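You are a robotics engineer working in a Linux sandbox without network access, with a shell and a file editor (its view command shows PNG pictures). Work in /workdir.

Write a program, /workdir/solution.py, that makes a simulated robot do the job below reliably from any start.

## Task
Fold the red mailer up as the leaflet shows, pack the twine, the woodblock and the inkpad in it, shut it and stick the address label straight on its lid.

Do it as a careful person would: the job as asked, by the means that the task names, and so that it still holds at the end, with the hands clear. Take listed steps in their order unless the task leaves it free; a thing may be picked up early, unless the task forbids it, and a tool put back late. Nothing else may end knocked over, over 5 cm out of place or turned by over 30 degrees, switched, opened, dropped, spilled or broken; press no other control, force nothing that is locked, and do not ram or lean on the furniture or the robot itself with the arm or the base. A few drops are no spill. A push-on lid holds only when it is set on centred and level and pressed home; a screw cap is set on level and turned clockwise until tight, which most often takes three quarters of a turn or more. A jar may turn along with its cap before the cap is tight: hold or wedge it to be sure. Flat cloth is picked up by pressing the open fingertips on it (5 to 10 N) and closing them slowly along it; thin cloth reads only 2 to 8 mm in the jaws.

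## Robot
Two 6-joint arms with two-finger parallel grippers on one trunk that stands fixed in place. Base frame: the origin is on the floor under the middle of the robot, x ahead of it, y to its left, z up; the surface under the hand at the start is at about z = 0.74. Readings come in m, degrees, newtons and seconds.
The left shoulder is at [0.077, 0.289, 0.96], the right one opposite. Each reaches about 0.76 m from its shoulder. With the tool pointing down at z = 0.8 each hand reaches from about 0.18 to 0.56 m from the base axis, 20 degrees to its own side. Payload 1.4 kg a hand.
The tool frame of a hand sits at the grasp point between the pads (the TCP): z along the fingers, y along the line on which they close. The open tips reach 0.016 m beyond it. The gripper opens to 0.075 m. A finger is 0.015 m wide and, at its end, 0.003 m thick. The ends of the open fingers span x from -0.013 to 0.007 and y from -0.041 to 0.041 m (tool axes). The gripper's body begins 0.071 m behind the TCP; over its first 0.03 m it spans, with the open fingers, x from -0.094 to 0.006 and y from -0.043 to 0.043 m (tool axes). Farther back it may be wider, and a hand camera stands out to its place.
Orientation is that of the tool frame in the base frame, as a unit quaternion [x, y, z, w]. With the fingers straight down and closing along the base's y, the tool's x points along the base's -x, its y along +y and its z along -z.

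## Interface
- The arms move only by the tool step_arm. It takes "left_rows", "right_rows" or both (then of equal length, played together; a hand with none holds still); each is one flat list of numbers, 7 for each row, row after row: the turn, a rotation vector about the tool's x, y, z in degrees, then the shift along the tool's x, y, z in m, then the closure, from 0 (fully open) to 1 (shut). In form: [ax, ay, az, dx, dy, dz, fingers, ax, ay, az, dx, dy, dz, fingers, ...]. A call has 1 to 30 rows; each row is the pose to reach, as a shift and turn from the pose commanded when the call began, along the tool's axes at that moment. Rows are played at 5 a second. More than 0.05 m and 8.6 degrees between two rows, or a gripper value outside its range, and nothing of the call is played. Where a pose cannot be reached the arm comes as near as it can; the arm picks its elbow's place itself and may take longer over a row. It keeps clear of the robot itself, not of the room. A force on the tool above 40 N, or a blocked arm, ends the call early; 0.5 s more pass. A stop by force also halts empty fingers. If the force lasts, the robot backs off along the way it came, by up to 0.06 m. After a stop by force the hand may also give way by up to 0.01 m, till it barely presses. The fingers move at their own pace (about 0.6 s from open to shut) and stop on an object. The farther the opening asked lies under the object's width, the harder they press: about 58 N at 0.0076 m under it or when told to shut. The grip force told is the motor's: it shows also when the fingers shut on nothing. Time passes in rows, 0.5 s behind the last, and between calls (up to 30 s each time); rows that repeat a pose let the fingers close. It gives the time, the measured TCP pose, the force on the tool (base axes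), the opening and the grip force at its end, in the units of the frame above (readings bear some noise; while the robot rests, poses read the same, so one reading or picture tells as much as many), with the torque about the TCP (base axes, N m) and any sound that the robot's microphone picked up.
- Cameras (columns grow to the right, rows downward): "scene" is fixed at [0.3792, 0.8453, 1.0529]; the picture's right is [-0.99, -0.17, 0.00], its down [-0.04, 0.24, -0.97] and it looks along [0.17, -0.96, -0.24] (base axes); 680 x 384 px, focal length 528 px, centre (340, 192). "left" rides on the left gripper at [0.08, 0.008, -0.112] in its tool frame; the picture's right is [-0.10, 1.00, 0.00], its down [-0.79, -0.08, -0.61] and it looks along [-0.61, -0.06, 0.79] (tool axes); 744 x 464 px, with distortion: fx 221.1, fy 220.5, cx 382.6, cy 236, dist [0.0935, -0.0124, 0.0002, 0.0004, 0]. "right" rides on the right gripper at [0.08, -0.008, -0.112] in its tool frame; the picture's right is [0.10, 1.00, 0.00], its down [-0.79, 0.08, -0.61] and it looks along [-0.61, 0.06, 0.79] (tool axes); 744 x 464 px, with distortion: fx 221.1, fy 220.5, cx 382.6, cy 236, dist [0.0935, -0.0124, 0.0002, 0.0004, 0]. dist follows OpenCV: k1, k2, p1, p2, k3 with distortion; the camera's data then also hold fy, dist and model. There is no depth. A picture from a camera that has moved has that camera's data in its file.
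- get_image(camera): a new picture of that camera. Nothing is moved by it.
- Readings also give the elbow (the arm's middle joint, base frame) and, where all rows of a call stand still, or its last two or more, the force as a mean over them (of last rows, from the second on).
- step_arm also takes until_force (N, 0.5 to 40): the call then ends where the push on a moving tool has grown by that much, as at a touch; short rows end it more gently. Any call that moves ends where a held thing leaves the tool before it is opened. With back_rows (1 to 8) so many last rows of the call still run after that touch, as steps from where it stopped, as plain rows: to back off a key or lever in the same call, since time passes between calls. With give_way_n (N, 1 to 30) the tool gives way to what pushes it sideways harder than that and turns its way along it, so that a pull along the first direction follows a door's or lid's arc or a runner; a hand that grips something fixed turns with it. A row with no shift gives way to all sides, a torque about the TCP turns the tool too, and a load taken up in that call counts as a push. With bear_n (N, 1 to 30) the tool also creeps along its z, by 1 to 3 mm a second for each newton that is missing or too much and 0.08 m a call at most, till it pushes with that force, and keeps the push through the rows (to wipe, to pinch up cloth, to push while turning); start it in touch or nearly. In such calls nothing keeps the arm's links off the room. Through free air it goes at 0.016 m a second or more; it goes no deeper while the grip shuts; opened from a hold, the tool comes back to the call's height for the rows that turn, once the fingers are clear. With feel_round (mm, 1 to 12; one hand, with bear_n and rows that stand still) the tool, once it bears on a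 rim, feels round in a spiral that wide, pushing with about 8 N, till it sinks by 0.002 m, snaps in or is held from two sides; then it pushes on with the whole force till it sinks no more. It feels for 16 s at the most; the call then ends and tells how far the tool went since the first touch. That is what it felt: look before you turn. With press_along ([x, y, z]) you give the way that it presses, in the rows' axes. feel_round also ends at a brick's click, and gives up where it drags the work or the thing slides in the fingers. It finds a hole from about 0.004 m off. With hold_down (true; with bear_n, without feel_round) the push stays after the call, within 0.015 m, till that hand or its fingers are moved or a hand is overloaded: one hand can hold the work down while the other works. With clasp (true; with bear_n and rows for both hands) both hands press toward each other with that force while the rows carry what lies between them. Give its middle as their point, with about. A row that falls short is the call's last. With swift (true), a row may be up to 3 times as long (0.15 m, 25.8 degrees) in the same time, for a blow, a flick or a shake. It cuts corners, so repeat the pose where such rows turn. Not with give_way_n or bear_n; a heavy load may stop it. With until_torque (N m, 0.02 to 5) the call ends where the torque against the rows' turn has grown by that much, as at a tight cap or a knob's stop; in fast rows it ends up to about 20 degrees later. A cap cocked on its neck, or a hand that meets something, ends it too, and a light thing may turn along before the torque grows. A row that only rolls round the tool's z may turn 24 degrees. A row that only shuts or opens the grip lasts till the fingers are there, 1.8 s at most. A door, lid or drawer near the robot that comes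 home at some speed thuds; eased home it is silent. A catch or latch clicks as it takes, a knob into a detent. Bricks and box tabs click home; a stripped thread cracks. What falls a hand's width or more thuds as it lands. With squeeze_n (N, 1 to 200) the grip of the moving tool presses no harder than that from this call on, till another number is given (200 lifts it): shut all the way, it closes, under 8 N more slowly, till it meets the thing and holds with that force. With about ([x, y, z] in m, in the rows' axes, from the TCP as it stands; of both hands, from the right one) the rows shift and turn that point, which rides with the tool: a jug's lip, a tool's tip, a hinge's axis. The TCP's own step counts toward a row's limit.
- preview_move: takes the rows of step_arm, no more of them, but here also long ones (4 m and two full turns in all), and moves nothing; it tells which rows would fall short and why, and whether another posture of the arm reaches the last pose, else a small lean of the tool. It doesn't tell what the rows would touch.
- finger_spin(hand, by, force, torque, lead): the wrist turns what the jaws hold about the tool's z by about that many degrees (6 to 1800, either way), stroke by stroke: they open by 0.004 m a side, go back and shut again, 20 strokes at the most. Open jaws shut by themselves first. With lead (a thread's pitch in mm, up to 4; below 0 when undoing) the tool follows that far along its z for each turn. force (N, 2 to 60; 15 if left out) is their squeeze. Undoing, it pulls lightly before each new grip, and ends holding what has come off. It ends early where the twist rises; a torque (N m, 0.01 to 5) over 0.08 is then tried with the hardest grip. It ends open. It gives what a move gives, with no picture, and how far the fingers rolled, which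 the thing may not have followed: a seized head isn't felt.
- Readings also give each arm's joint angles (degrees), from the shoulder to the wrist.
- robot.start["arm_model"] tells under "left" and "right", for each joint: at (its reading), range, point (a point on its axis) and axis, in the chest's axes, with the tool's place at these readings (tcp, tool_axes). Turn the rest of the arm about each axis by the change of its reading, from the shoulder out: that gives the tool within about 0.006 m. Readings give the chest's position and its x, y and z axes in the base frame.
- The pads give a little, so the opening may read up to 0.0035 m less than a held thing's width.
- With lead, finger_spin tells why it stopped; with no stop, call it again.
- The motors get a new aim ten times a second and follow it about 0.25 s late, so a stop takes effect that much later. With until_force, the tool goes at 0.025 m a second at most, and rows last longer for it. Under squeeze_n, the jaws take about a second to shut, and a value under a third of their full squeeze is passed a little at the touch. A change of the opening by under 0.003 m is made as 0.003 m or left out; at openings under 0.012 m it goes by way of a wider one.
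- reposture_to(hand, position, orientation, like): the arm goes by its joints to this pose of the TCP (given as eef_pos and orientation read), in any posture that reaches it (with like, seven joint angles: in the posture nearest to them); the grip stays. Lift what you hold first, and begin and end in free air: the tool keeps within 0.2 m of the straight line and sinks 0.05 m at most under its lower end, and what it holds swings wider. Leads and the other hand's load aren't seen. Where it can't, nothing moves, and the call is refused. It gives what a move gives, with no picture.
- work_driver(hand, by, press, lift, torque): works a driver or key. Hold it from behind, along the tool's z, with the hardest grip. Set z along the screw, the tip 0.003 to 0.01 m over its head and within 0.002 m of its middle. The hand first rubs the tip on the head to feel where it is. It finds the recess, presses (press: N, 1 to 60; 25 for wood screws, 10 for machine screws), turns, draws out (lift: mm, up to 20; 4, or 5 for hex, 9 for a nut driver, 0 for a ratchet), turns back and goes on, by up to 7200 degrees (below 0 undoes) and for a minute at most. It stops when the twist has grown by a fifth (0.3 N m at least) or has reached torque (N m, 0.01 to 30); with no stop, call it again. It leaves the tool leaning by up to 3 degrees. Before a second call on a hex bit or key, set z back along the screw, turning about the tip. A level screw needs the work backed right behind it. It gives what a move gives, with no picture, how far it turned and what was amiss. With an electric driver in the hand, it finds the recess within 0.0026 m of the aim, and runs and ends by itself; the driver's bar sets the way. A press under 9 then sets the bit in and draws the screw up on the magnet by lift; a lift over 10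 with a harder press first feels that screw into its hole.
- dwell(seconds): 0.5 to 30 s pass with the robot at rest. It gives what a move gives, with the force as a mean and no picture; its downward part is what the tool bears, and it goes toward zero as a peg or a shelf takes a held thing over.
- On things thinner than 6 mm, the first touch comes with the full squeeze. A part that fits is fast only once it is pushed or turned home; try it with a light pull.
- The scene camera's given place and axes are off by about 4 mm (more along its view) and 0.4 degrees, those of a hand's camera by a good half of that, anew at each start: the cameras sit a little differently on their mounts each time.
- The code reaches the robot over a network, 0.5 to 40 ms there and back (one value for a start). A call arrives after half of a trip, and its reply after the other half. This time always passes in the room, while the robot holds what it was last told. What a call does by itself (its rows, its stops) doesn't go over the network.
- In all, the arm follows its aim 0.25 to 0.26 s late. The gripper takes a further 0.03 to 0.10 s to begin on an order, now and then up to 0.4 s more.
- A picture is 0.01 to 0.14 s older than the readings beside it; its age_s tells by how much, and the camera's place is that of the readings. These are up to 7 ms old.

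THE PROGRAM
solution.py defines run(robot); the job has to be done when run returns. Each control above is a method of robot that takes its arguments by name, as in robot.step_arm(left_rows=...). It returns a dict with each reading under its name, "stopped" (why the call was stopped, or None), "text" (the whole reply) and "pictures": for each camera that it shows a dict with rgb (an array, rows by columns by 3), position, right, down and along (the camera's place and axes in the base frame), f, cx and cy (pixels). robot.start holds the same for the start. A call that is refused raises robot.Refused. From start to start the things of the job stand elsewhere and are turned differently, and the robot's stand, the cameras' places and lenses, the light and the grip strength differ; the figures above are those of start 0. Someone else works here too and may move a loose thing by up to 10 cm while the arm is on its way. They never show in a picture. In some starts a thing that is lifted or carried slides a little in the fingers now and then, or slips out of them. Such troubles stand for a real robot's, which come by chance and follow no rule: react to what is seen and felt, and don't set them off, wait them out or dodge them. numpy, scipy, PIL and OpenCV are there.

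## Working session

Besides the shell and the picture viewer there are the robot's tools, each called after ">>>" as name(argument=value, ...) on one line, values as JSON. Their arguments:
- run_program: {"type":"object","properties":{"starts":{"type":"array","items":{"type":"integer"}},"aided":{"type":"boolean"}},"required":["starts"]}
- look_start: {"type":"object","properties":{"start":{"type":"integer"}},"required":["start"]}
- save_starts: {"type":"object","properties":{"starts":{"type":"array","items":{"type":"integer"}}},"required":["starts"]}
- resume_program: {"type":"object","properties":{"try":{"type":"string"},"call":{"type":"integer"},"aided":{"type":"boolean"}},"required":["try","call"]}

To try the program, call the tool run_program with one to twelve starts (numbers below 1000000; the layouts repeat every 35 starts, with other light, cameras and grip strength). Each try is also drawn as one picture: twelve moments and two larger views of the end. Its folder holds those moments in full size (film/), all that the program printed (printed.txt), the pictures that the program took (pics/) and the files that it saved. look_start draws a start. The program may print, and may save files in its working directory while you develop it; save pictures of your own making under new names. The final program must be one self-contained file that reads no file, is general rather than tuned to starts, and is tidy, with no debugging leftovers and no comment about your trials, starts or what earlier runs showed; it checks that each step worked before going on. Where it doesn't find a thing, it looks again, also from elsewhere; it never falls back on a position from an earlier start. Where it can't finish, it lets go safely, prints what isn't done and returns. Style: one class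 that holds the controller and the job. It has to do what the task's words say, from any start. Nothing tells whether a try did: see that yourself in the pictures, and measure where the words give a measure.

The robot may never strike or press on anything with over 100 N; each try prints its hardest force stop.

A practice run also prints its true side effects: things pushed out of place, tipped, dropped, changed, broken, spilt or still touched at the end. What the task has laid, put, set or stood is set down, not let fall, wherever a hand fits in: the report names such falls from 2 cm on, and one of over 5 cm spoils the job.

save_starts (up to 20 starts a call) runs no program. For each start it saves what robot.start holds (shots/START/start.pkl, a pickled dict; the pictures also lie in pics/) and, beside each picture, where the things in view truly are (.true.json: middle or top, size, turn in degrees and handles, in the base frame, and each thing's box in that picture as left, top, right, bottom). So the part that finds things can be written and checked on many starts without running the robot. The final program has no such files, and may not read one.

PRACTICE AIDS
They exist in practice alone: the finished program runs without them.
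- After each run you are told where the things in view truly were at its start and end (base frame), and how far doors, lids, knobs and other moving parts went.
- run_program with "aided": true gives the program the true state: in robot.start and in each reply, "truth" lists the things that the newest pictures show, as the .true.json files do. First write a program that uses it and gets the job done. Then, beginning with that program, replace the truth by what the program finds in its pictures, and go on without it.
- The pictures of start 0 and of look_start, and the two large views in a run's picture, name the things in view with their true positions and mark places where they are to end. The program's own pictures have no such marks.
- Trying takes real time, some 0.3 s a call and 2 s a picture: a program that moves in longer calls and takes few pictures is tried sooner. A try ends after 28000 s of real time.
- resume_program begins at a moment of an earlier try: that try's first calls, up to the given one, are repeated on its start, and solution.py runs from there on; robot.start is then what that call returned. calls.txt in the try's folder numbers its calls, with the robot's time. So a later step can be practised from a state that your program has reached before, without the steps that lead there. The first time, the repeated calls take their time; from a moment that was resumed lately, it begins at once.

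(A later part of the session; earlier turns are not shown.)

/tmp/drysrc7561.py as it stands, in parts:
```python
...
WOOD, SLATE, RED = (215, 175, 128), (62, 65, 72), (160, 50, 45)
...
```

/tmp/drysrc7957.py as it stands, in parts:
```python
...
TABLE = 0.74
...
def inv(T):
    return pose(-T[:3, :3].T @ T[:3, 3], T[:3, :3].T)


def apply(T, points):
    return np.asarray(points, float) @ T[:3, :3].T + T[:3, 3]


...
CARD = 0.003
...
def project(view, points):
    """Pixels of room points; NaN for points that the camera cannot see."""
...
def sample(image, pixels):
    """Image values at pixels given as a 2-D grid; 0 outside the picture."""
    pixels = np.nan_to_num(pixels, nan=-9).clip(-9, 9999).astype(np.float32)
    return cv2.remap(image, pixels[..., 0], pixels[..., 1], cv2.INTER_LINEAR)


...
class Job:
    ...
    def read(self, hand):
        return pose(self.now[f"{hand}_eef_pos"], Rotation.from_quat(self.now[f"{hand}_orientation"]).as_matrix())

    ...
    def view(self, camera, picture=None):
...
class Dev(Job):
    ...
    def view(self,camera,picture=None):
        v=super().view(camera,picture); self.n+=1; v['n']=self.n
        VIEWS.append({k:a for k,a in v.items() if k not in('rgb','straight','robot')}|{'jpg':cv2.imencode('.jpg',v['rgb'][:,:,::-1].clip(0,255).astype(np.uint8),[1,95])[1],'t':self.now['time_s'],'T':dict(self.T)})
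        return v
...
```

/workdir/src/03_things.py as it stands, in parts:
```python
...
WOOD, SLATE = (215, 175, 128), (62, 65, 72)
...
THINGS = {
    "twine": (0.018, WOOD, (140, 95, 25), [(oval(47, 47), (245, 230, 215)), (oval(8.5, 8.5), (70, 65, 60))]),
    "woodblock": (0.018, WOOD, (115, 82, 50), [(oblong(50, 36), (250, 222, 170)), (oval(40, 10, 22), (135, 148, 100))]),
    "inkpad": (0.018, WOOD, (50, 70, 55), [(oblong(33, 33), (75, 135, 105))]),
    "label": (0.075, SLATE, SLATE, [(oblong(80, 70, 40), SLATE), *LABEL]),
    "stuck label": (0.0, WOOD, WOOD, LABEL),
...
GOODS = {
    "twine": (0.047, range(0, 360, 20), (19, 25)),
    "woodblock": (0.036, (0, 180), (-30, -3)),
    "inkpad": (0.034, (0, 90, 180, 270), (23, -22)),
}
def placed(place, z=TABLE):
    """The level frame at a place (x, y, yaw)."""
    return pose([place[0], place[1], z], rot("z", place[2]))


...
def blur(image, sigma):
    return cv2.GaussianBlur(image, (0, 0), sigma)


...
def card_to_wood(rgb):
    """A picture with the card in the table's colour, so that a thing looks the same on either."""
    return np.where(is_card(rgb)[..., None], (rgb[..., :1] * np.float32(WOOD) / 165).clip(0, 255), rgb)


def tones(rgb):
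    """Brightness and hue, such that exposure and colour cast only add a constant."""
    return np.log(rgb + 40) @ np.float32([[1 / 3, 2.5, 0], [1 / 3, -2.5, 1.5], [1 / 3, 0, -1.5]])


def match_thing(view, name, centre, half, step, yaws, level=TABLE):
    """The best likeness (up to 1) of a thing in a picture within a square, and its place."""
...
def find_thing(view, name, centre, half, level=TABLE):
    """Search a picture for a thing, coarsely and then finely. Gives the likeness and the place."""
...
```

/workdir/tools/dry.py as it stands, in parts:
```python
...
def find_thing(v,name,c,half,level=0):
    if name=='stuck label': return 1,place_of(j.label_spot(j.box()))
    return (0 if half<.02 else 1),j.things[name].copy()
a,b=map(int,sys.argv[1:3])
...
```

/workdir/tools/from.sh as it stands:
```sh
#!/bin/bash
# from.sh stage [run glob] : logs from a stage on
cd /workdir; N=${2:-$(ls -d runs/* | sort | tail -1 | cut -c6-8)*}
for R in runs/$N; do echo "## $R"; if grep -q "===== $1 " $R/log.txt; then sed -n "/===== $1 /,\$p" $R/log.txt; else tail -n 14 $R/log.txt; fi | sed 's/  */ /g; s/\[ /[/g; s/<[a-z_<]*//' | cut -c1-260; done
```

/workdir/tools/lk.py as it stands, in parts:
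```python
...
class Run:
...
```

```bash
cd /workdir && cat src/30_fold.py
```

```text
    # ------------------------------------------------------------------ folding

    def pry(self, hand, edge, side, lean, dip, bear=18, push=9):
        """Bend a flat flap up far enough for a finger to get under it.

        One finger bears on the card behind the crease, the other grips the flap's edge, and the hand rolls over
        the first. side is 1 if the card lies toward the lid from that edge, else -1; by dip degrees the second finger
        is rolled down onto the table."""
        rim = self.at([*edge, 0])
        into = side * rim[:3, 1]

        def station(spot, gap, roll, push=0.0, bear=0.0):
            tip = pose(spot, rim[:3, :3] @ rot("x", side * roll) @ rot("y", -lean)) @ pose([0, -side * gap / 2, 0])
            return self.pushing(hand, tip, push * into - bear * UP, spot)

        spot = rim[:3, 3] + 0.067 * into + CARD / 2 * UP
        self.go(hand, station(spot + 0.02 * UP, OPEN, -2.8), OPEN)
        self.move(hand, station(spot + 0.006 * UP, OPEN, -2.8), None)
        self.settle(hand, station(spot + 0.006 * UP, OPEN, -2.8))
        self.move(hand, station(spot - 0.003 * UP, OPEN, -dip), None, station(spot, OPEN, -dip, 0, bear), speed=0.05)
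        self.say('landed', hands=[hand])  # dev
        self.move(hand, (station(spot, 0.067, -dip, 3, bear), 0.065), (station(spot, 0.065, -dip, 6, bear), 0.0595), None,
                  station(spot, 0.065, 0.5 - dip, push, bear), speed=0.05)
        self.say('closed', hands=[hand])  # dev
        for roll in (7, 14, 21):
            width = self.now[f"{hand}_finger_gap"] - 0.001
            spot[:2] = apply(self.tip(hand), [0, side * width / 2, 0])[:2]
            self.move(hand, (station(spot, width, roll, push, bear), width - 0.004), speed=0.04)
        self.wait(3)
        self.say('held', hands=[hand])  # dev
        self.move(hand, (station(spot - 0.002 * UP, OPEN, roll), OPEN), None, station(spot + 0.02 * UP, OPEN, 16))
        self.say('pried', hands=[hand])  # dev

    def behind(self, wall, x, angle, radius, tilt, off=3):
        """Fingertips behind the front (-1) or back (1) wall when it stands at an angle."""
        c, s = cos_sin(angle)
        return self.at([x, wall * (56.5 + radius * c + off * s), radius * s - off * c], 0, 0, -wall * tilt)

    def recheck(self, *scan, mm=3):
        """Look again with both hands' cameras, as the mailer may have shifted."""
        self.box_moved(mm, mm / 2)
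        self.look(scan=scan)

    def hold_down(self, hand, *station):
        """Bear on the card hard enough for the other hand to work on it."""
        self.go(hand, raised(self.at(*station), 0.03))
        self.recheck()
        self.press(hand, self.at(*station), 22)
        self.recheck(mm=1.5)

    def slip_under(self, hand, x, edge, tilt):
        """Slide the lower of the open fingers along the table under a raised edge. Gives that finger's offset."""
        way = np.sign(edge)
        lower = pose([0, -0.014 * way, 0])
        outside, inside = (self.at([x, edge + far * way, 1], 0, 0, -way * tilt) @ lower for far in (14, -11))
        self.move(hand, (raised(outside, 0.005), 0.028), self.pushing(hand, outside, -1.5 * UP), None,
                  self.pushing(hand, inside, self.way([0, -2.5 * way, -1.5])), speed=0.05)
        self.say('under', hands=[hand])  # dev
        return lower

    def wall_stroke(self, wall, angles):
        """Stations for the hand that pushes the front (-1) or back (1) wall through some angles."""
        return [self.pushing(LEFT if wall > 0 else RIGHT,
                             self.behind(wall, 22, angle, 46, np.interp(angle, (80, 150), (44, 36))),
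                             np.interp(angle, (50, 140, 160), (2, 9, 16)) * self.way([0, *cos_sin(90 + wall * angle)]))
                for angle in angles]

    def push_wall(self, hand, wall):
        """Push a wall that is partly up past square, while the other hand bears on the base, and stay behind it."""
        self.move(hand, (self.at([22, 104 * wall, 12], 0, 0, -44 * wall), 0), self.at([22, 84 * wall, 15], 0, 0, -44 * wall),
                  *self.wall_stroke(wall, (85, 108, 130)), None, None, speed=0.09)
        self.say('held', hands=HANDS)  # dev
        self.move(hand, self.behind(wall, 22, 100, 47, 42), self.behind(wall, 22, 35, 55, 44), speed=0.12)
        self.lift(OTHER[hand])
        name = "back" if wall > 0 else "front"
        self.expect(name, 65, 4)
        self.recheck((name, 10, 95), *[("lid", -30, 25)] * (wall > 0), mm=5)

    def raise_front(self):
        """Pry the front wall off the table, get a finger under it and fold it up."""
        for dip in PRY_DIPS:
            if self.angles()["front"] < 6.5:
                self.go(RIGHT, self.at([30, -100, 60], 0, 0, 15), OPEN)
                self.hold_down(LEFT, [20, 135, 2], 0, 0, -30)
                self.pry(RIGHT, (30, -114), 1, 12, dip)
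                self.lift(LEFT)
            self.go(RIGHT, self.at([22, -132, 30], 0, 0, 45), 0.028)
            self.recheck(("front", 0, 40))
            if self.angles()["front"] < 6.5:
                continue
            self.hold_down(LEFT, [22, 25, 2], 0, 0, -25)
            lower = self.slip_under(RIGHT, 22, -114, 45)
            self.move(RIGHT, *[self.pushing(RIGHT, self.behind(-1, 22, angle, 43, 45, 2) @ lower,
                                            self.way([0, *(2 + angle / 16) * cos_sin(90 - angle)]))
                               for angle in (22, 45, 60, 78)], None, None, speed=0.07)
            self.say('lifted', hands=[RIGHT])  # dev
            self.move(RIGHT, self.behind(-1, 22, 45, 53, 45) @ lower, self.at([22, -128, 20], 0, 0, 45) @ lower,
                      (self.at([22, -128, 14], 0, 0, 44), 0), speed=0.1)
            self.expect("front", 30, 4)
            self.recheck(("front", 0, 60))
            if self.angles()["front"] > 16:
                self.push_wall(RIGHT, -1)
                if self.angles()["front"] > 50:
                    return
            else:
                self.expect("front", 6, 2)
                self.lift(LEFT)
        raise Trouble("the front wall would not come up")

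    def lift_lid(self):
        """Take the lid by its loosened tuck flap and draw it upright, and the back wall with it."""
        lower = self.slip_under(LEFT, 0, 274, 48)
        self.move(LEFT, self.behind(1, 0, 10, 201, 48) @ lower, self.behind(1, 0, 22, 199, 48) @ lower, speed=0.1)
        self.move(LEFT, (self.behind(1, 0, 23, 199, 48), 0), None, None, speed=0.04)
        self.say('grip', hands=[LEFT])  # dev
        if self.now["left_finger_gap"] < 0.001:
            return
        radius = np.linalg.norm(1000 * apply(inv(self.box()), self.tip(LEFT)[:3, 3]) - [0, 56.5, 0])
        self.move(LEFT, *[self.pushing(LEFT, self.behind(1, 0, angle, radius, tilt) @ pose(R=rot("y", (45 - angle) / 3.5)),
                                       self.way([0, *4 * cos_sin(angle)]))
                          for angle, tilt in ((45, 40), (65, 28), (85, 18), (98, 10))], None, None, speed=0.1)
        self.say('up', hands=HANDS)  # dev
        self.move(LEFT, self.tip(LEFT), (None, 0.04), None, self.behind(1, 0, 70, radius, 30),
                  self.behind(1, 0, 45, radius + 40, 40), speed=0.12)
        for crease, angle in (("back", 44), ("lid", 3), ("tuck", 0)):
            self.expect(crease, angle, 4)
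        self.recheck(("back", 5, 65), ("lid", -5, 30))

    def raise_back(self):
        for dip in PRY_DIPS:
            if self.angles()["back"] < 8:
                self.go(LEFT, self.at([0, 245, 60]), OPEN)
            self.hold_down(RIGHT, [10, -14, 2], 0, 0, 16)
            if self.angles()["back"] < 8:
                if self.angles()["tuck"] < 12:
                    self.pry(LEFT, (-35, 275), -1, 0, dip)
                self.go(LEFT, self.at([0, 286, 36], 0, 0, -48), 0.028)
                self.recheck(("tuck", 0, 30))
                if self.angles()["tuck"] > 6:
                    self.lift_lid()
            if self.angles()["back"] < 8:
                self.lift(RIGHT)
                continue
            self.move(LEFT, (self.behind(1, 22, np.clip(self.angles()["back"] - 20, 3, 25), 225, 45), 0))
            self.push_wall(LEFT, 1)
            if self.angles()["back"] > 50:
                return
        raise Trouble("the back wall would not come up")

    def square_walls(self):
        """Push both walls toward each other, far past square, so that they spring back to square."""
        walls = {"back": (LEFT, 1), "front": (RIGHT, -1)}
        most = dict.fromkeys(walls, 162)
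        for _ in range(4):
            self.go(RIGHT, self.behind(-1, 22, 40, 60, 44))
            self.recheck()
            self.play({hand: [self.behind(wall, 22, self.angles()[name] - 12, 46, 44)] for name, (hand, wall) in walls.items()})
            self.play({hand: self.wall_stroke(wall, (85, 105, 125, 140, most[name])) for name, (hand, wall) in walls.items()},
                      speed=0.05)
            self.wait(4)
            self.say('held', hands=HANDS)  # dev
            self.play({hand: [self.behind(wall, 22, *station) for station in ((135, 47, 36), (105, 50, 40), (50, 80, 44))]
                       for hand, wall in walls.values()}, speed=0.1)
            for name in walls:
                self.expect(name, 88, 4)
                for side in HANDS:
                    self.expect(f"{side} {name} ear", -15, 8)
            self.expect("lid", -15, 5)
            self.recheck(("back", 40, 105), ("front", 40, 105), ("lid", -35, 25), mm=5)
            if min(self.angles()[name] for name in walls) > 83.5:
                return
            for name in walls:
                most[name] += np.clip(87 - self.angles()[name], -5, 7)
        if min(self.angles()[name] for name in walls) < 80:
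            raise Trouble("the walls would not stay up")

    def grip_card(self, hand, where, gap, back):
        """Close the fingers on a panel. where: gives the fingertips' pose from the present estimate."""
        for _ in range(3):
            self.go(hand, where() @ pose([0, 0, -back]), gap)
            self.recheck()
            self.move(hand, where() @ pose([0, 0, -0.8 * back]), where(), speed=0.1)
            self.fingers(hand, 0)
            self.say('grip', hands=[hand])  # dev
            if self.now[f"{hand}_finger_gap"] > 0.001:
                return
            self.let_go(hand, gap, back)
        raise Trouble(f"the {hand} hand could not get hold of the mailer")

    def grip_front(self, hand):
        def where():
            c, s = cos_sin(self.angles()["front"])
            return self.at([-50, -56.5 - 35 * c, 25 * s], 0, 27, -2)

        self.grip_card(hand, where, 0.034, 0.052)

    def shift(self, hand, site, held):
        """Slide the mailer to a site by a panel that a hand holds at a given pose."""
        if not self.lies_at(self.sites[site]):
            first, last = self.box(), placed(self.sites[site], TABLE + CARD / 2)
            self.move(hand, *[blend(first, last, t) @ inv(first) @ held for t in np.linspace(0, 1, 9)], None, speed=0.1)
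            self.box_moved(6, 4, self.sites[site])

    def stand_by(self, hand):
        """Put a hand where its camera sees its side of the mailer."""
        self.go(hand, self.at([150, -20, 110], 135, 25, 15))

    def fold_ear(self, hand, wall):
        """Sweep an ear in, far past square so that it springs back to square."""
        name, way = f"{hand} {wall} ear", 1 if wall == "back" else -1
        for further in (0, 3, 6, 6):
            stations = [self.pushing(hand, self.at([x, y + way * further * (angle > 150), z], *turn),
                                     self.way([*-cos_sin(way * (90 - angle)), 0]) * (1 + angle / 80))
                        for angle, (x, y, z), *turn in EAR_STROKES[wall]]
            self.go(hand, stations[0])
            self.move(hand, *stations, speed=0.07)
            self.wait(2)
            self.say('ear', hands=[hand])  # dev
            self.move(hand, *stations[-2:1:-1], stations[2] @ pose([0, 0, -0.04]), speed=0.12)
            self.expect(name, 90, 8)
            self.stand_by(hand)
            self.recheck((name, -40, 120), (wall, 60, 100), mm=4)
            if self.angles()[name] > 84:
                return
        if self.angles()[name] < 70:
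            raise Trouble(f"the {name} would not stay in")

    def straighten_back(self, hand):
        """Draw the back wall, which gives way while its ear is folded, upright again by that ear."""
        def on_ear(angle, ear):
            wall = panel_frames(self.box(), {"back": angle})["back"] @ pose([0, 0.0565, 0], rot("x", -90))
            return self.at([*[85, 0] + 36 * cos_sin(-ear), 24], 90, 36, 0, wall)

        self.grip_card(hand, lambda: on_ear(self.angles()["back"], self.angles()[f"{hand} back ear"]), 0.036, 0.05)
        self.move(hand, on_ear(88, 92), self.pushing(hand, on_ear(94, 92), -3 * UP), None, speed=0.04)
        self.say('upright', hands=[hand])  # dev
        self.move(hand, (None, 0.03), None, self.tip(hand) @ pose([0, 0, -0.06]), speed=0.12)
        self.expect("back", 87, 2)
        self.say('free')  # dev

    def roll_side(self, hand):
        """Raise a side wall and roll it over the ears."""
        holder = OTHER[hand]

        def station(x, z, gap, tilt, y=0.0, lean=30.0):
            """The tip of the finger that is nearer the middle of the box is at x, z."""
            return self.at([x, y, z], 90, lean, tilt) @ pose([0, -self.mirror * gap / 2000, 0]), gap / 1000

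        def behind(centre, radius, angle):
            return np.add(centre, radius * cos_sin(angle) + 3 * cos_sin(angle - 90))

        self.go(hand, *station(228, 14, 0, 45, -25, 10))
        level, edge = self.aim(holder), self.at([-88, 0, 0])[:3, 3]
        self.move(holder, pose(edge, rot(self.way([0, 1, 0]), -8 * self.mirror)) @ pose(-edge) @ self.tip(holder), None)
        self.say('tipped')  # dev
        self.move(hand, station(222, 8, 0, 45, -25, 10), station(198, 8, 0, 45, -25, 10),
                  station(*behind((88, 0), 108, 18), 0, 45, -25, 10), speed=0.1)
        self.move(holder, level, None)
        self.say('under', hands=[hand])  # dev
        self.move(hand, *[station(*behind((88, 0), 106, angle), gap, tilt, y, lean) for angle, gap, tilt, y, lean in
                          ((35, 0, 45, -25, 15), (55, 10, 45, -20, 25), (75, 30, 40, -10, 30), (90, 45, 35, 0, 30))], speed=0.1)
        self.move(hand, *[station(*behind((88, 58), 49, angle), gap, tilt) for angle, gap, tilt in
                          ((112, 50, 30), (135, 54, 25), (158, 56, 20), (180, 56, 14))], speed=0.08)
        self.say('r180', hands=[hand])  # dev
        for angle, tilt in ((195, 7), (210, 1), (228, -1), (246, -1)):
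            x, z = behind((81.5, 58), 43, angle)
            self.move(hand, station(x, z, 90 - x, tilt), speed=0.05)
        self.say('r246', hands=[hand])  # dev
        for part in ("outer", "top", "inner", "front ear", "back ear"):
            self.expect(f"{hand} {part}", 90, 1)

    def seat(self, hand):
        """Squeeze a rolled wall lightly and stroke it down, so that its tabs drop into their slots. True at a click."""
        self.move(hand, (self.at([85, 0, 18], 90, 30), 0.0075), None, None, speed=0.04)
        heard = self.now["text"]
        self.say('squeezed', hands=[hand])  # dev
        self.move(hand, self.at([85, 0, 6], 90, 30), None, speed=0.04)
        self.say('stroked', hands=[hand])  # dev
        return "click" in heard + self.now["text"]

    def hold_side(self, hand):
        hold = self.at([85, 0, 22], 90, 30)
        self.move(hand, (None, 0.014), None, hold, speed=0.06)
        self.fingers(hand, 0)
        self.move(hand, self.pushing(hand, hold, -8 * UP), None)

    def on_lid(self, back, lid, tilt=0):
        """Fingertips across the lid and its flat wing."""
        return self.at([58, 0, 66], 180, 60, -tilt, self.lid(back, lid))

    def grip_lid(self, hand):
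        def where():
            back = self.angles()["back"]
            return self.on_lid(back, self.angles()["lid"], max(0.3 * (86 - back), 0))

        self.grip_card(hand, where, 0.055, 0.085)

    def fold_side(self, hand, hold):
        """Fold the ears of one side and roll its wall over them. hold: the other hand's station, mirrored likewise."""
        holder, self.mirror = OTHER[hand], -SIDE[hand]
        self.park(hand)
        self.shift(holder, hand, raised(self.at(*hold), 0.002))
        self.move(holder, self.pushing(holder, self.at(*hold), -9 * UP), None)
        self.stand_by(hand)
        self.recheck(mm=6)
        for wall in ("back", "front"):
            self.fold_ear(hand, wall)
        if not self.seated:
            self.straighten_back(hand)
        self.roll_side(hand)
        seated = self.seat(hand)
        self.hold_side(hand)
        self.say('holding', hands=[hand])  # dev
        if not 0.006 < self.now[f"{hand}_finger_gap"] < 0.0095:
            raise Trouble(f"the {hand} wall would not roll in")
        return seated

    def fold_right(self):
        self.park(RIGHT)
        self.grip_front(LEFT)
        self.seated = {RIGHT: self.fold_side(RIGHT, ([-50, -56.5, 23], 0, 27))}

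    def fold_left(self):
        self.let_go(LEFT, 0.03)
        seated = self.seated
        seated[LEFT] = self.fold_side(LEFT, ([-85, 0, 22], 90, 30))
        for hand, self.mirror in ((RIGHT, 1), (LEFT, -1)) * 3:
            if not seated[hand]:
                self.move(hand, (self.at([85, 0, 20], 90, 30), 0.014), None)
                seated[hand] = self.seat(hand)
                self.hold_side(hand)
        self.note('seated', seated)  # dev
        self.mirror = 1
        self.let_go(LEFT, 0.025, 0.07)
        self.park(LEFT)
        self.shift(RIGHT, "lid", self.at([85, 0, 24], 90, 30))
        self.let_go(RIGHT, 0.025, 0.07)
        self.look(*HANDS, "scene")
```

>>> resume_program(try="054_start18", call=301, aided=true)

```text
start 18: the program ran to its end; ended at 579 s after 74 calls; force stops 0; side effects: none; picture: runs/055_start18/film.png
truly, at the start (base frame, m): red mailer middle [0.412, -0.105, 0.741], turned -5.0 degrees; twine middle [0.256, 0.166, 0.749], turned -22.0 degrees; red mailer inside top [0.412, -0.101, 0.743], turned -5.0 degrees; woodblock middle [0.309, 0.249, 0.749], turned 77.0 degrees; inkpad middle [0.532, 0.226, 0.749], turned -88.0 degrees; address label middle [0.517, -0.427, 0.815], turned -65.0 degrees; red mailer left lid wing middle [0.328, 0.073, 0.741], turned to 0.0 degrees (shut 90.0, open 0.0); red mailer left front ear middle [0.296, -0.18, 0.741], turned to -0.0 degrees (shut 90.0, open 0.0); red mailer front wall middle [0.405, -0.19, 0.741], turned to 0.0 degrees (shut 90.0, open 0.0); red mailer lid middle [0.425, 0.064, 0.741], turned to -0.0 degrees (shut 90.0, open 0.0); red mailer left back ear middle [0.309, -0.012, 0.741], turned to 0.0 degrees (shut 90.0, open 0.0); red mailer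 left outer wall middle [0.295, -0.095, 0.741], turned to -0.0 degrees (shut 90.0, open 0.0); red mailer tuck flap middle [0.432, 0.144, 0.741], turned to -0.0 degrees (shut 90.0, open 0.0); red mailer left wall top middle [0.262, -0.093, 0.741], turned to 0.0 degrees (shut 90.0, open 0.0); red mailer left inner wall middle [0.231, -0.09, 0.741], turned to 0.0 degrees (shut 90.0, open 0.0); red mailer back wall middle [0.419, -0.019, 0.741], turned to -0.0 degrees (shut 90.0, open 0.0)
truly, at the end (base frame, m): red mailer middle [0.445, -0.047, 0.741], turned -100.0 degrees; twine middle [0.466, -0.071, 0.752], turned 47.0 degrees; red mailer inside top [0.449, -0.047, 0.743], turned -100.0 degrees; woodblock middle [0.448, -0.016, 0.752], turned -12.0 degrees; inkpad middle [0.554, 0.231, 0.749], turned -90.0 degrees; address label middle [0.517, -0.427, 0.815], turned -65.0 degrees; red mailer left lid wing middle [0.533, 0.037, 0.853], turned to 0.1 degrees (shut 90.0, open 0.0); red mailer left wall top middle [0.46, 0.037, 0.8], turned to 82.3 degrees (shut 90.0, open 0.0); red mailer tuck flap middle [0.536, -0.063, 0.93], turned to 0.3 degrees (shut 90.0, open 0.0); red mailer lid middle [0.515, -0.06, 0.853], turned to -14.1 degrees (shut 90.0, open 0.0); red mailer left outer wall middle [0.461, 0.04, 0.771], turned to 89.6 degrees (shut 90.0, open 0.0); red mailer left inner wall middle [0.459, 0.033, 0.772], turned to 96.9 degrees (shut 90.0, open 0.0); red mailer back wall middle [0.501, -0.057, 0.771], turned to 89.1 degrees (shut 90.0, open 0.0); red mailer front wall middle [0.389, -0.037, 0.77], turned to 89.5 degrees (shut 90.0, open 0.0); red mailer right lid wing middle [0.498, -0.156, 0.853], turned to 0.0 degrees (shut 90.0, open 0.0); red mailer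 right wall top middle [0.429, -0.131, 0.8], turned to 85.4 degrees (shut 90.0, open 0.0)
truly, parts that move: red mailer left lid wing turns from 90 (shut) to 0 (open) degrees: 0 at the start, 0 to 0.2 on the way, 0.1 at the end; red mailer left front ear turns from 90 (shut) to 0 (open) degrees: -0 at the start, -13.4 to 160.8 on the way, 89.5 at the end; red mailer front wall turns from 90 (shut) to 0 (open) degrees: 0 at the start, 0 to 92.2 on the way, 89.5 at the end; red mailer lid turns from 90 (shut) to 0 (open) degrees: -0 at the start, -14.9 to -0 on the way, -14.1 at the end; red mailer left back ear turns from 90 (shut) to 0 (open) degrees: 0 at the start, -16.6 to 172 on the way, 89.5 at the end; red mailer left outer wall turns from 90 (shut) to 0 (open) degrees: -0 at the start, -0 to 90.5 on the way, 89.6 at the end; red mailer tuck flap turns from 90 (shut) to 0 (open) degrees: -0 at the start, -0 to 0.5 on the way, 0.3 at the end; red mailer left wall top turns from 90 (shut) to 0 (open) degrees: 0 at the start, 0 to 99.1 on the way, 82.3 at the end
```

```bash
cd /workdir && sed -i 's/return (0 if half<.02 else 1),j.things\[name\].copy()/return (0 if half<.02 else 1),j.things.get(name,np.zeros(3)).copy()/' tools/dry.py && tools/from.sh 7
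```

```text
## runs/055_start18
[479] ===== 7 pack the twine real 0
[487] seen twine 0.94 [490 296] err [-4 1] 0 z749 tilt0
[487] pack twine ease 0.064 320 34
[491] seen twine 0.90 [488 298] err [-6 3] 0 z749 tilt0
[495] gripped: Lfe 90 Lbe 90 Louter 90 Ltop 82 Linner 97 Rfe 90 Router 90 Rinner 94 |l [-345 -12 3] F[1 -1 -0] g45.6/55
[496] lifted: |l [-344 -12 38] F[-0 2 -3] g45.6/55
[507] down: front 90 back 89 lid -14 Rbe 90 Rtop 85 |l [19 26 6] F[-0 0 2] g45.6/56
[511] seen twine 0.70 [463 -67] err [-3 4] 0 z752 tilt0
[512] seen twine 0.70 [463 -67] err [-3 4] 0 z752 tilt0
[514] seen twine 0.74 [462 -69] err [-4 2] 0 z752 tilt0
[514] pack twine ease 0.004 0 34
[517] ===== 8 pack the woodblock real 54
[521] seen woodblock 0.83 [304 251] err [-5 2] 0 z749 tilt0
[521] pack woodblock ease 0.028 0 34
[526] seen woodblock 0.83 [304 248] err [-5 -1] 1 z749 tilt0
[530] gripped: |l [-264 -187 3] F[-1 1 -0] g35.1/57
[530] lifted: |l [-264 -187 36] F[0 0 -2] g35.1/57
[539] down: |l [-32 -2 5] F[-2 -2 4] g35.1/57
[544] seen woodblock 0.61 [445 -15] err [-3 1] -1 z752 tilt0
[546] seen woodblock 0.51 [446 -12] err [-2 4] -2 z752 tilt0
[548] seen woodblock 0.60 [447 -13] err [-1 3] -1 z752 tilt0
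[550] seen woodblock 0.51 [446 -13] err [-2 3] -2 z752 tilt0
[552] seen woodblock 0.32 [578 54] err [130 70] -88 z752 tilt0
[556] seen woodblock 0.79 [447 -16] err [-1 0] 3 z752 tilt0
[560] seen woodblock 0.55 [447 -13] err [-1 3] -1 z752 tilt0
[564] seen woodblock 0.61 [646 80] err [198 96] -71 z752 tilt0
[568] seen woodblock 0.52 [652 101] err [204 117] -19 z752 tilt0
[573] seen woodblock 0.72 [449 -14] err [1 2] 3 z752 tilt0
[576] seen woodblock 0.54 [462 -71] err [15 -55] -58 z752 tilt0
[579] seen woodblock 0.56 [650 107] err [202 123] 6 z752 tilt0
[579] EXC Trouble('the woodblock is not to be seen') ['>: *[(f"pack the {name}", lambda name=name: self.pack(name)) fo', 'pack: self.locate(name)', 'locate: raise Trouble(f"the {name} is not to be seen")']
[579] END real 133: front 90 back 89 lid -14 Lfe 90 Lbe 90 Louter 90 Ltop 82 Linner 97 Rtop 85 
 rel twi [20 25 12] 147 t0 woo [-31 -2 12] 88 t0 ink [-293 59 9] 10 t0 add [362 137 75] 35 t0
```

```bash
cd /workdir && cat src/03_things.py && cat tools/lk.py && python3 - <<'EOF'
from tools.lk import *
R=Run('055*')
for v in (R.V.values() if isinstance(R.V,dict) else R.V): print(v['n'],v['camera'],round(v['t']))
EOF
```

```text
def oblong(width, depth, y=0.0):
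    return (np.array([(-1, -1), (1, -1), (1, 1), (-1, 1)]) * [width / 2, depth / 2] + [0, y]) / 1000


def oval(width, depth, turn=0.0):
    return cos_sin(np.arange(0, 360, 20)).T * [width, depth] / 2000 @ rot("z", turn)[:2, :2].T


# What the things look like: height, colour around them, colour of their sides, and the shapes on top.
WOOD, SLATE = (215, 175, 128), (62, 65, 72)
LABEL = [(oblong(60, 80), (242, 242, 242)), (oblong(42, 14, -25), (150, 150, 150))]
THINGS = {
    "twine": (0.018, WOOD, (140, 95, 25), [(oval(47, 47), (245, 230, 215)), (oval(8.5, 8.5), (70, 65, 60))]),
    "woodblock": (0.018, WOOD, (115, 82, 50), [(oblong(50, 36), (250, 222, 170)), (oval(40, 10, 22), (135, 148, 100))]),
    "inkpad": (0.018, WOOD, (50, 70, 55), [(oblong(33, 33), (75, 135, 105))]),
    "label": (0.075, SLATE, SLATE, [(oblong(80, 70, 40), SLATE), *LABEL]),
    "stuck label": (0.0, WOOD, WOOD, LABEL),
}

# The goods: width between the fingers, turns at which they can be gripped, slot in the mailer (mm).
GOODS = {
    "twine": (0.047, range(0, 360, 20), (19, 25)),
    "woodblock": (0.036, (0, 180), (-30, -3)),
    "inkpad": (0.034, (0, 90, 180, 270), (23, -22)),
}


def placed(place, z=TABLE):
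    """The level frame at a place (x, y, yaw)."""
    return pose([place[0], place[1], z], rot("z", place[2]))


def place_of(T):
    return np.array([*T[:2, 3], np.degrees(np.arctan2(T[1, 0], T[0, 0]))])


def ground_grid(centre, half, step, z):
    """Points of a level square; columns run along x and rows along y."""
    run = np.arange(-round(half / step), round(half / step) + 1) * step
    x, y = np.meshgrid(centre[0] + run, centre[1] + run)
    return np.stack([x, y, np.full_like(x, z)], -1)


def paint(image, corners, colour):
    cv2.fillConvexPoly(image, cv2.convexHull((np.clip(corners, -3e4, 3e4) * 16).astype(np.int32)), colour, 8, 4)


def stencil(shapes, half, step, ground):
    """A small picture of convex shapes (outline, colour), laid out like a ground grid."""
    size = 2 * round(half / step) + 1
    image = np.full((4 * size, 4 * size, len(ground)), ground, np.float32)
    for outline, colour in shapes:
        paint(image, outline / step * 4 + 2 * size - 0.5, colour)
    return cv2.resize(image, (size, size), interpolation=cv2.INTER_AREA)


def disc(radius):
    return cv2.getStructuringElement(cv2.MORPH_ELLIPSE, (2 * round(radius) + 1,) * 2)


def blur(image, sigma):
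    return cv2.GaussianBlur(image, (0, 0), sigma)


def yellowness(rgb):
    return (rgb[..., 1] - rgb[..., 2]) / (rgb[..., 1] + rgb[..., 2] + 12)


def is_wood(rgb, darkest=95):
    return (np.abs(yellowness(rgb) - 0.19) < 0.115) & (np.abs(redness(rgb) - 0.1) < 0.1) & (rgb[..., 0] > darkest)


def is_paper(rgb):
    return (rgb.min(-1) > 120) & (rgb.min(-1) > 0.8 * rgb.max(-1))


def robot_mask(rgb):
    """1 on and around large dark grey patches, such as the arms."""
    grey = (rgb.max(-1) < 125) & (yellowness(rgb) < 0.08) & (redness(rgb) < 0.22)
    return cv2.dilate(cv2.erode(grey.astype(np.uint8), disc(2)), disc(7))


def card_evidence(rgb):
    """1 where the card shows, -1 where the table shows, about 0 where something else may hide the card."""
    return is_card(rgb).astype(np.float32) - np.maximum(is_wood(rgb, 25), (rgb[..., 1] > 120) * np.float32(0.3))


def straighten(view):
    """Evidence for the card's inner and its deeper red outer face, in small pictures without the lens's distortion,
    with their focal length and centre."""
    focal, centre = (350, (225, 128)) if view["camera"] == "scene" else (110, (160, 110))
    x, y = np.meshgrid(*(np.arange(-c, c + 1) / focal for c in centre))
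    rgb = sample(view["rgb"], project(view, apply(view["pose"], np.stack([x, y, np.ones_like(x)], -1))))
    outside = is_card(rgb) * ((redness(rgb) - 0.475) * 10).clip(-0.5, 0.5)
    return (card_evidence(rgb) - outside.clip(0), card_evidence(rgb) + outside.clip(None, 0)), focal, centre


def overlap(view, frames):
    """The card evidence of a picture, summed over the model's silhouette."""
    evidence, focal, centre = view["straight"]
    mask = np.zeros(evidence[0].shape, np.uint8)
    seen = {name: inv(view["pose"]) @ frame for name, frame in frames.items()}
    faces = [(PANELS[name][3] @ T[:3, :2].T + T[:3, 3], T[:3, 2] @ T[:3, 3] > 0) for name, T in seen.items()]
    for corners, outside in sorted(faces, key=lambda face: (face[1], -np.linalg.norm(face[0].mean(0)))):
        ahead = corners[:, 2] > 0.01
        if not ahead.all():
            cuts = [a + (b - a) * (0.01 - a[2]) / (b[2] - a[2]) for a in corners[ahead] for b in corners[~ahead]]
            corners = np.array([*corners[ahead], *cuts])
        if len(corners):
            paint(mask, corners[:, :2] / corners[:, 2:] * focal + centre, 1 + int(outside))
    return float(evidence[0][mask == 1].sum() + evidence[1][mask == 2].sum())


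def card_to_wood(rgb):
    """A picture with the card in the table's colour, so that a thing looks the same on either."""
    return np.where(is_card(rgb)[..., None], (rgb[..., :1] * np.float32(WOOD) / 165).clip(0, 255), rgb)


def tones(rgb):
    """Brightness and hue, such that exposure and colour cast only add a constant."""
    return np.log(rgb + 40) @ np.float32([[1 / 3, 2.5, 0], [1 / 3, -2.5, 1.5], [1 / 3, 0, -1.5]])


def match_thing(view, name, centre, half, step, yaws, level=TABLE):
    """The best likeness (up to 1) of a thing in a picture within a square, and its place."""
    height, around, side, shapes = THINGS[name]
    eye, outline = view["pose"][:3, 3], shapes[0][0]
    foot = (eye[:2] - centre[:2]) * height / (eye[2] - level)
    rim = 0.01
    size = np.linalg.norm(outline, axis=1).max() + rim
    grid = ground_grid(centre, half + size, step, level + height)
    seen = tones(blur(card_to_wood(sample(view["rgb"], project(view, grid))), 0.0015 / step))
    best = -1.0, None
    for yaw in yaws:
        top = [(shape @ rot("z", yaw)[:2, :2].T, colour) for shape, colour in shapes]
        body = np.r_[top[0][0], top[0][0] + foot]
        cover = stencil([(body, 1)], size, step, (0,))
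        light = 1 - 0.6 * (name in GOODS) * blur(cover, 0.006 / step) * (1 - cover)
        model = tones(blur(stencil([(body, side)] + top, size, step, around) * light[..., None], 0.0015 / step))
        mask = cv2.dilate(stencil([(shape, 1) for shape, _ in top], size, step, (0,)).round(), disc(rim / step))
        mean, square = (cv2.filter2D(image, -1, mask / mask.sum()) for image in (seen, (seen ** 2).sum(-1)))
        model = (model - model[mask > 0].mean(0)) * mask[..., None]
        shared = sum(cv2.filter2D(seen[..., k], -1, model[..., k] / mask.sum()) for k in range(3))
        edge = slice(len(mask) // 2, -(len(mask) // 2))
        likeness = (2 * shared / (square - (mean ** 2).sum(-1) + (model ** 2).sum() / mask.sum()))[edge, edge]
        spot = np.unravel_index(likeness.argmax(), likeness.shape)
        if likeness[spot] > best[0]:
            best = float(likeness[spot]), np.array([*grid[edge, edge][spot][:2], yaw])
    return best


def find_thing(view, name, centre, half, level=TABLE):
    """Search a picture for a thing, coarsely and then finely. Gives the likeness and the place."""
    yaws, step = {"twine": ([0], 0.003), "woodblock": (range(0, 180, 20), 0.0025),
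                  "inkpad": (range(0, 90, 15), 0.003)}.get(name, (range(0, 360, 15), 0.006))
    _, place = match_thing(view, name, centre, half, step, yaws, level)
    for turns, half, step in (((-12, -8, -4, 0, 4, 8, 12), 2 * step, step / 2), ((-2, -1, 0, 1, 2), step, step / 4)):
        likeness, place = match_thing(view, name, place, half, step, place[2] + np.array(turns[:len(yaws) ** 2]), level)
    return likeness, place


def find_blank(views):
    """The flat blank's place, and the share of its area that speaks for it."""
    step, reach = 0.006, 0.31
    grid = ground_grid((0.45, 0.0), 0.6, step, TABLE + CARD)
    evidence = np.mean([card_evidence(sample(view["rgb"], project(view, grid))) for view in views], 0)
    best = -1.0, None
    for yaw in range(-180, 180, 5):
        turn = rot("z", yaw)[:2, :2]
        card = stencil([(panel[3] @ turn.T, 1) for panel in PANELS.values()], reach, step, (0,))
        share = cv2.filter2D(evidence, -1, (2 * card - cv2.dilate(card, disc(5))) / card.sum(), borderType=0)
        spot = np.unravel_index(share.argmax(), share.shape)
        if share[spot] > best[0]:
            best = float(share[spot]), np.array([*grid[spot][:2], yaw])
    return best

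"""from tools.lk import * ; R=Run('051_start25'); R.show([44,60])"""
import glob,sys,pickle,numpy as np,os
src=''.join(open(f).read() for f in sorted(glob.glob('/workdir/src/*.py')) if os.path.basename(f)[0]!='9')
exec(src,globals()); sys.stdout=_out
class _R: start=pickle.load(open('/workdir/shots/25/start.pkl','rb'))
class Run:
    loaded=()
    def __init__(s,name):
        s.dir=glob.glob('/workdir/runs/%s'%name)[0]; V,L=pickle.load(open(s.dir+'/looks.pkl','rb'))[:2]
        s.V={v['n']:v for v in V}; s.L={l['n'][0]:l for l in L}; s.j=Job(_R())
    def view(s,n,x=None):
        v=dict(s.V[n]); v['rgb']=cv2.imdecode(v['jpg'],1)[:,:,::-1].astype(np.float32)
        if x is not None: v['pose']=s.j.camera_pose(v,x)
        v['robot']=robot_mask(v['rgb']); v['slack']=np.full(6,.01) if v['camera']=='scene' else SLACK+.1*abs(v['lag'])
        v['straight']=straighten(v); return v
    def pics(s,n,x=None,sc=1):
        l=s.L[n]; x=l['x'] if x is None else x
        return [draw_model(s.view(k,x),panel_frames(s.j.box(x),s.j.angles(x)),sc) for k in l['n'][:2]]
    def show(s,ns,out='/tmp/o.jpg'):
        cv2.imwrite(out,np.vstack([np.hstack(s.pics(n)) for n in ns]))
    def redo(s,n):
        l=s.L[n]; j=s.j; j.x,j.cov=l['x0'].copy(),l['cov0'].copy(); V={s.V[k]['camera']:s.view(k,j.x) for k in l['n']}
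        j.view=lambda c:V[c]; j.look(*V,scan=l['scan']); return j
    def err(s,n,x):
        m=s.L[n]['T']['red mailer']; return (place_of(s.j.box(x))-[*m['centre'][:2],m['yaw']])*[1000,1000,1]
    def true(s,n): T=s.L[n]['T']; return {k:T['red mailer '+t]['now'] for k,t in TRUE_NAME.items() if 'red mailer '+t in T}
96 left 487
97 left 487
98 right 487
99 left 491
100 left 502
101 right 502
102 left 511
103 left 512
104 left 514
105 left 514
106 right 514
107 left 521
108 left 521
109 right 521
110 left 526
111 left 535
112 right 535
113 left 544
114 left 546
115 left 548
116 left 550
117 left 552
118 left 556
119 left 560
120 left 564
121 left 568
122 left 573
123 left 576
124 left 579
125 left 579
126 right 579
127 scene 579
```

```bash
cd /workdir && python3 - <<'EOF'
from tools.lk import *
R=Run('055*')
im=[cv2.imdecode(R.V[n]['jpg'],1) for n in (113,114,118,122)]
cv2.imwrite('/tmp/o.jpg',np.vstack([np.hstack(im[:2]),np.hstack(im[2:])]))
EOF
```

```text
(no output)
```

View /tmp/o.jpg

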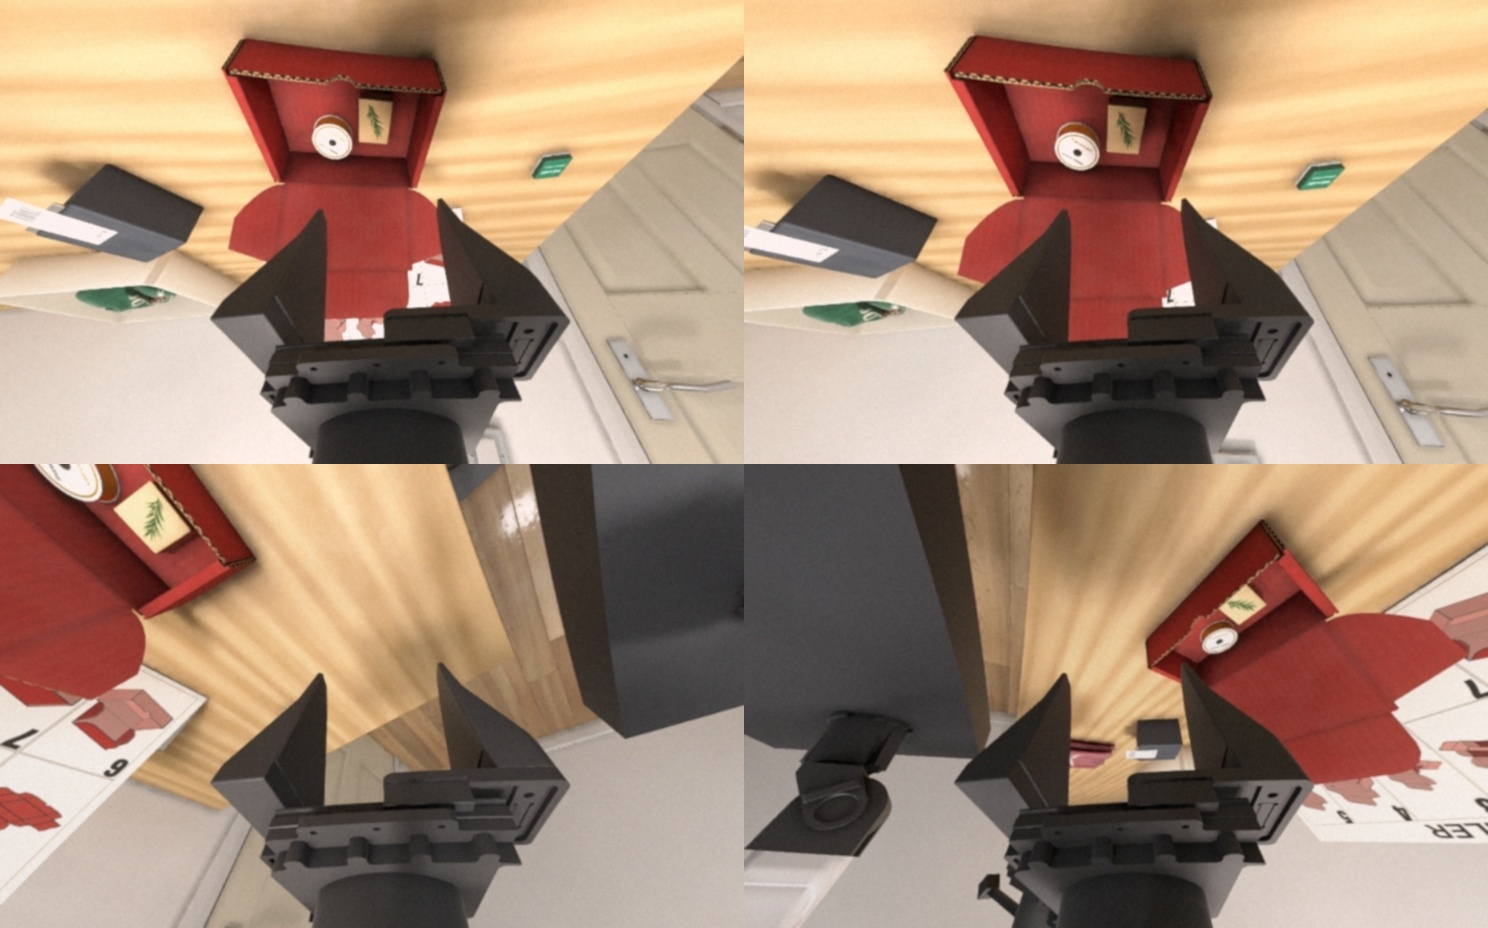

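```bash
cd /workdir && python3 - <<'EOF'
import re
p='src/03_things.py'; s=open(p).read()
s=s.replace('''WOOD, SLATE = (215, 175, 128), (62, 65, 72)''','''WOOD, SLATE, RED = (215, 175, 128), (62, 65, 72), (130, 40, 35)''')
s=s.replace('''def match_thing(view, name, centre, half, step, yaws, level=TABLE):
    """The best likeness (up to 1) of a thing in a picture within a square, and its place."""
    height, around, side, shapes = THINGS[name]
''','''def match_thing(view, name, centre, half, step, yaws, level, boxed):
    """The best likeness (up to 1) of a thing in a picture within a square, and its place."""
    height, around, side, shapes = THINGS[name]
''')
s=s.replace('''    seen = tones(blur(card_to_wood(sample(view["rgb"], project(view, grid))), 0.0015 / step))
''','''    rgb = sample(view["rgb"], project(view, grid))
    rgb, around = (rgb, RED) if boxed else (card_to_wood(rgb), around)
    seen = tones(blur(rgb, 0.0015 / step))
''')
s=s.replace('def find_thing(view, name, centre, half, level=TABLE):','def find_thing(view, name, centre, half, level=TABLE, boxed=False):')
s=s.replace('_, place = match_thing(view, name, centre, half, step, yaws, level)','_, place = match_thing(view, name, centre, half, step, yaws, level, boxed)')
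s=s.replace('''        likeness, place = match_thing(view, name, place, half, step, place[2] + np.array(turns[:len(yaws) ** 2]), level)''','''        turns = place[2] + np.array(turns if len(yaws) > 1 else yaws)
        likeness, place = match_thing(view, name, place, half, step, turns, level, boxed)''')
open(p,'w').write(s)
from tools.lk import *
R=Run('055*')
for n in (97,100,101,102,103,104,105,111,113,114,115,116,118,119,122,123):
    v=R.view(n); T=R.V[113]['T']; out=[]
    for name in GOODS:
        l,p=find_thing(v,name,np.array([.445,-.047]),.1,TABLE+CARD,True)
        loc=1000*apply(inv(placed([.445,-.047,-100])),[*p[:2],TABLE])[:2]
        out.append('%s %.2f %s'%(name[:3],l,loc))
    print(n,*out)
EOF
```

```text
97 twi 0.40 [35 107] woo 0.50 [43 105] ink 0.46 [41 111]
100 twi 0.26 [-96 -53] woo 0.29 [-88 -53] ink 0.34 [-97 -48]
101 twi 0.29 [81 -86] woo 0.40 [68 -84] ink 0.26 [92 67]
102 twi 0.87 [18 24] woo 0.80 [18 25] ink 0.57 [20 31]
103 twi 0.86 [17 24] woo 0.79 [18 25] ink 0.57 [20 31]
104 twi 0.88 [20 23] woo 0.81 [21 25] ink 0.64 [24 31]
105 twi 0.88 [20 23] woo 0.82 [21 25] ink 0.65 [24 31]
111 twi 0.88 [18 21] woo 0.79 [19 23] ink 0.65 [21 30]
113 twi 0.88 [20 23] woo 0.84 [-32 -6] ink 0.62 [-32 3]
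114 twi 0.89 [16 23] woo 0.78 [18 27] ink 0.65 [19 32]
115 twi 0.88 [18 23] woo 0.84 [-33 -5] ink 0.65 [-34 3]
116 twi 0.88 [17 24] woo 0.78 [18 27] ink 0.64 [19 33]
118 twi 0.69 [-31 -4] woo 0.89 [-31 -6] ink 0.72 [-30 2]
119 twi 0.87 [18 24] woo 0.83 [-33 -5] ink 0.61 [-35 4]
122 twi 0.85 [18 24] woo 0.78 [19 26] ink 0.66 [-32 3]
123 twi 0.87 [20 23] woo 0.81 [22 24] ink 0.63 [27 27]
```

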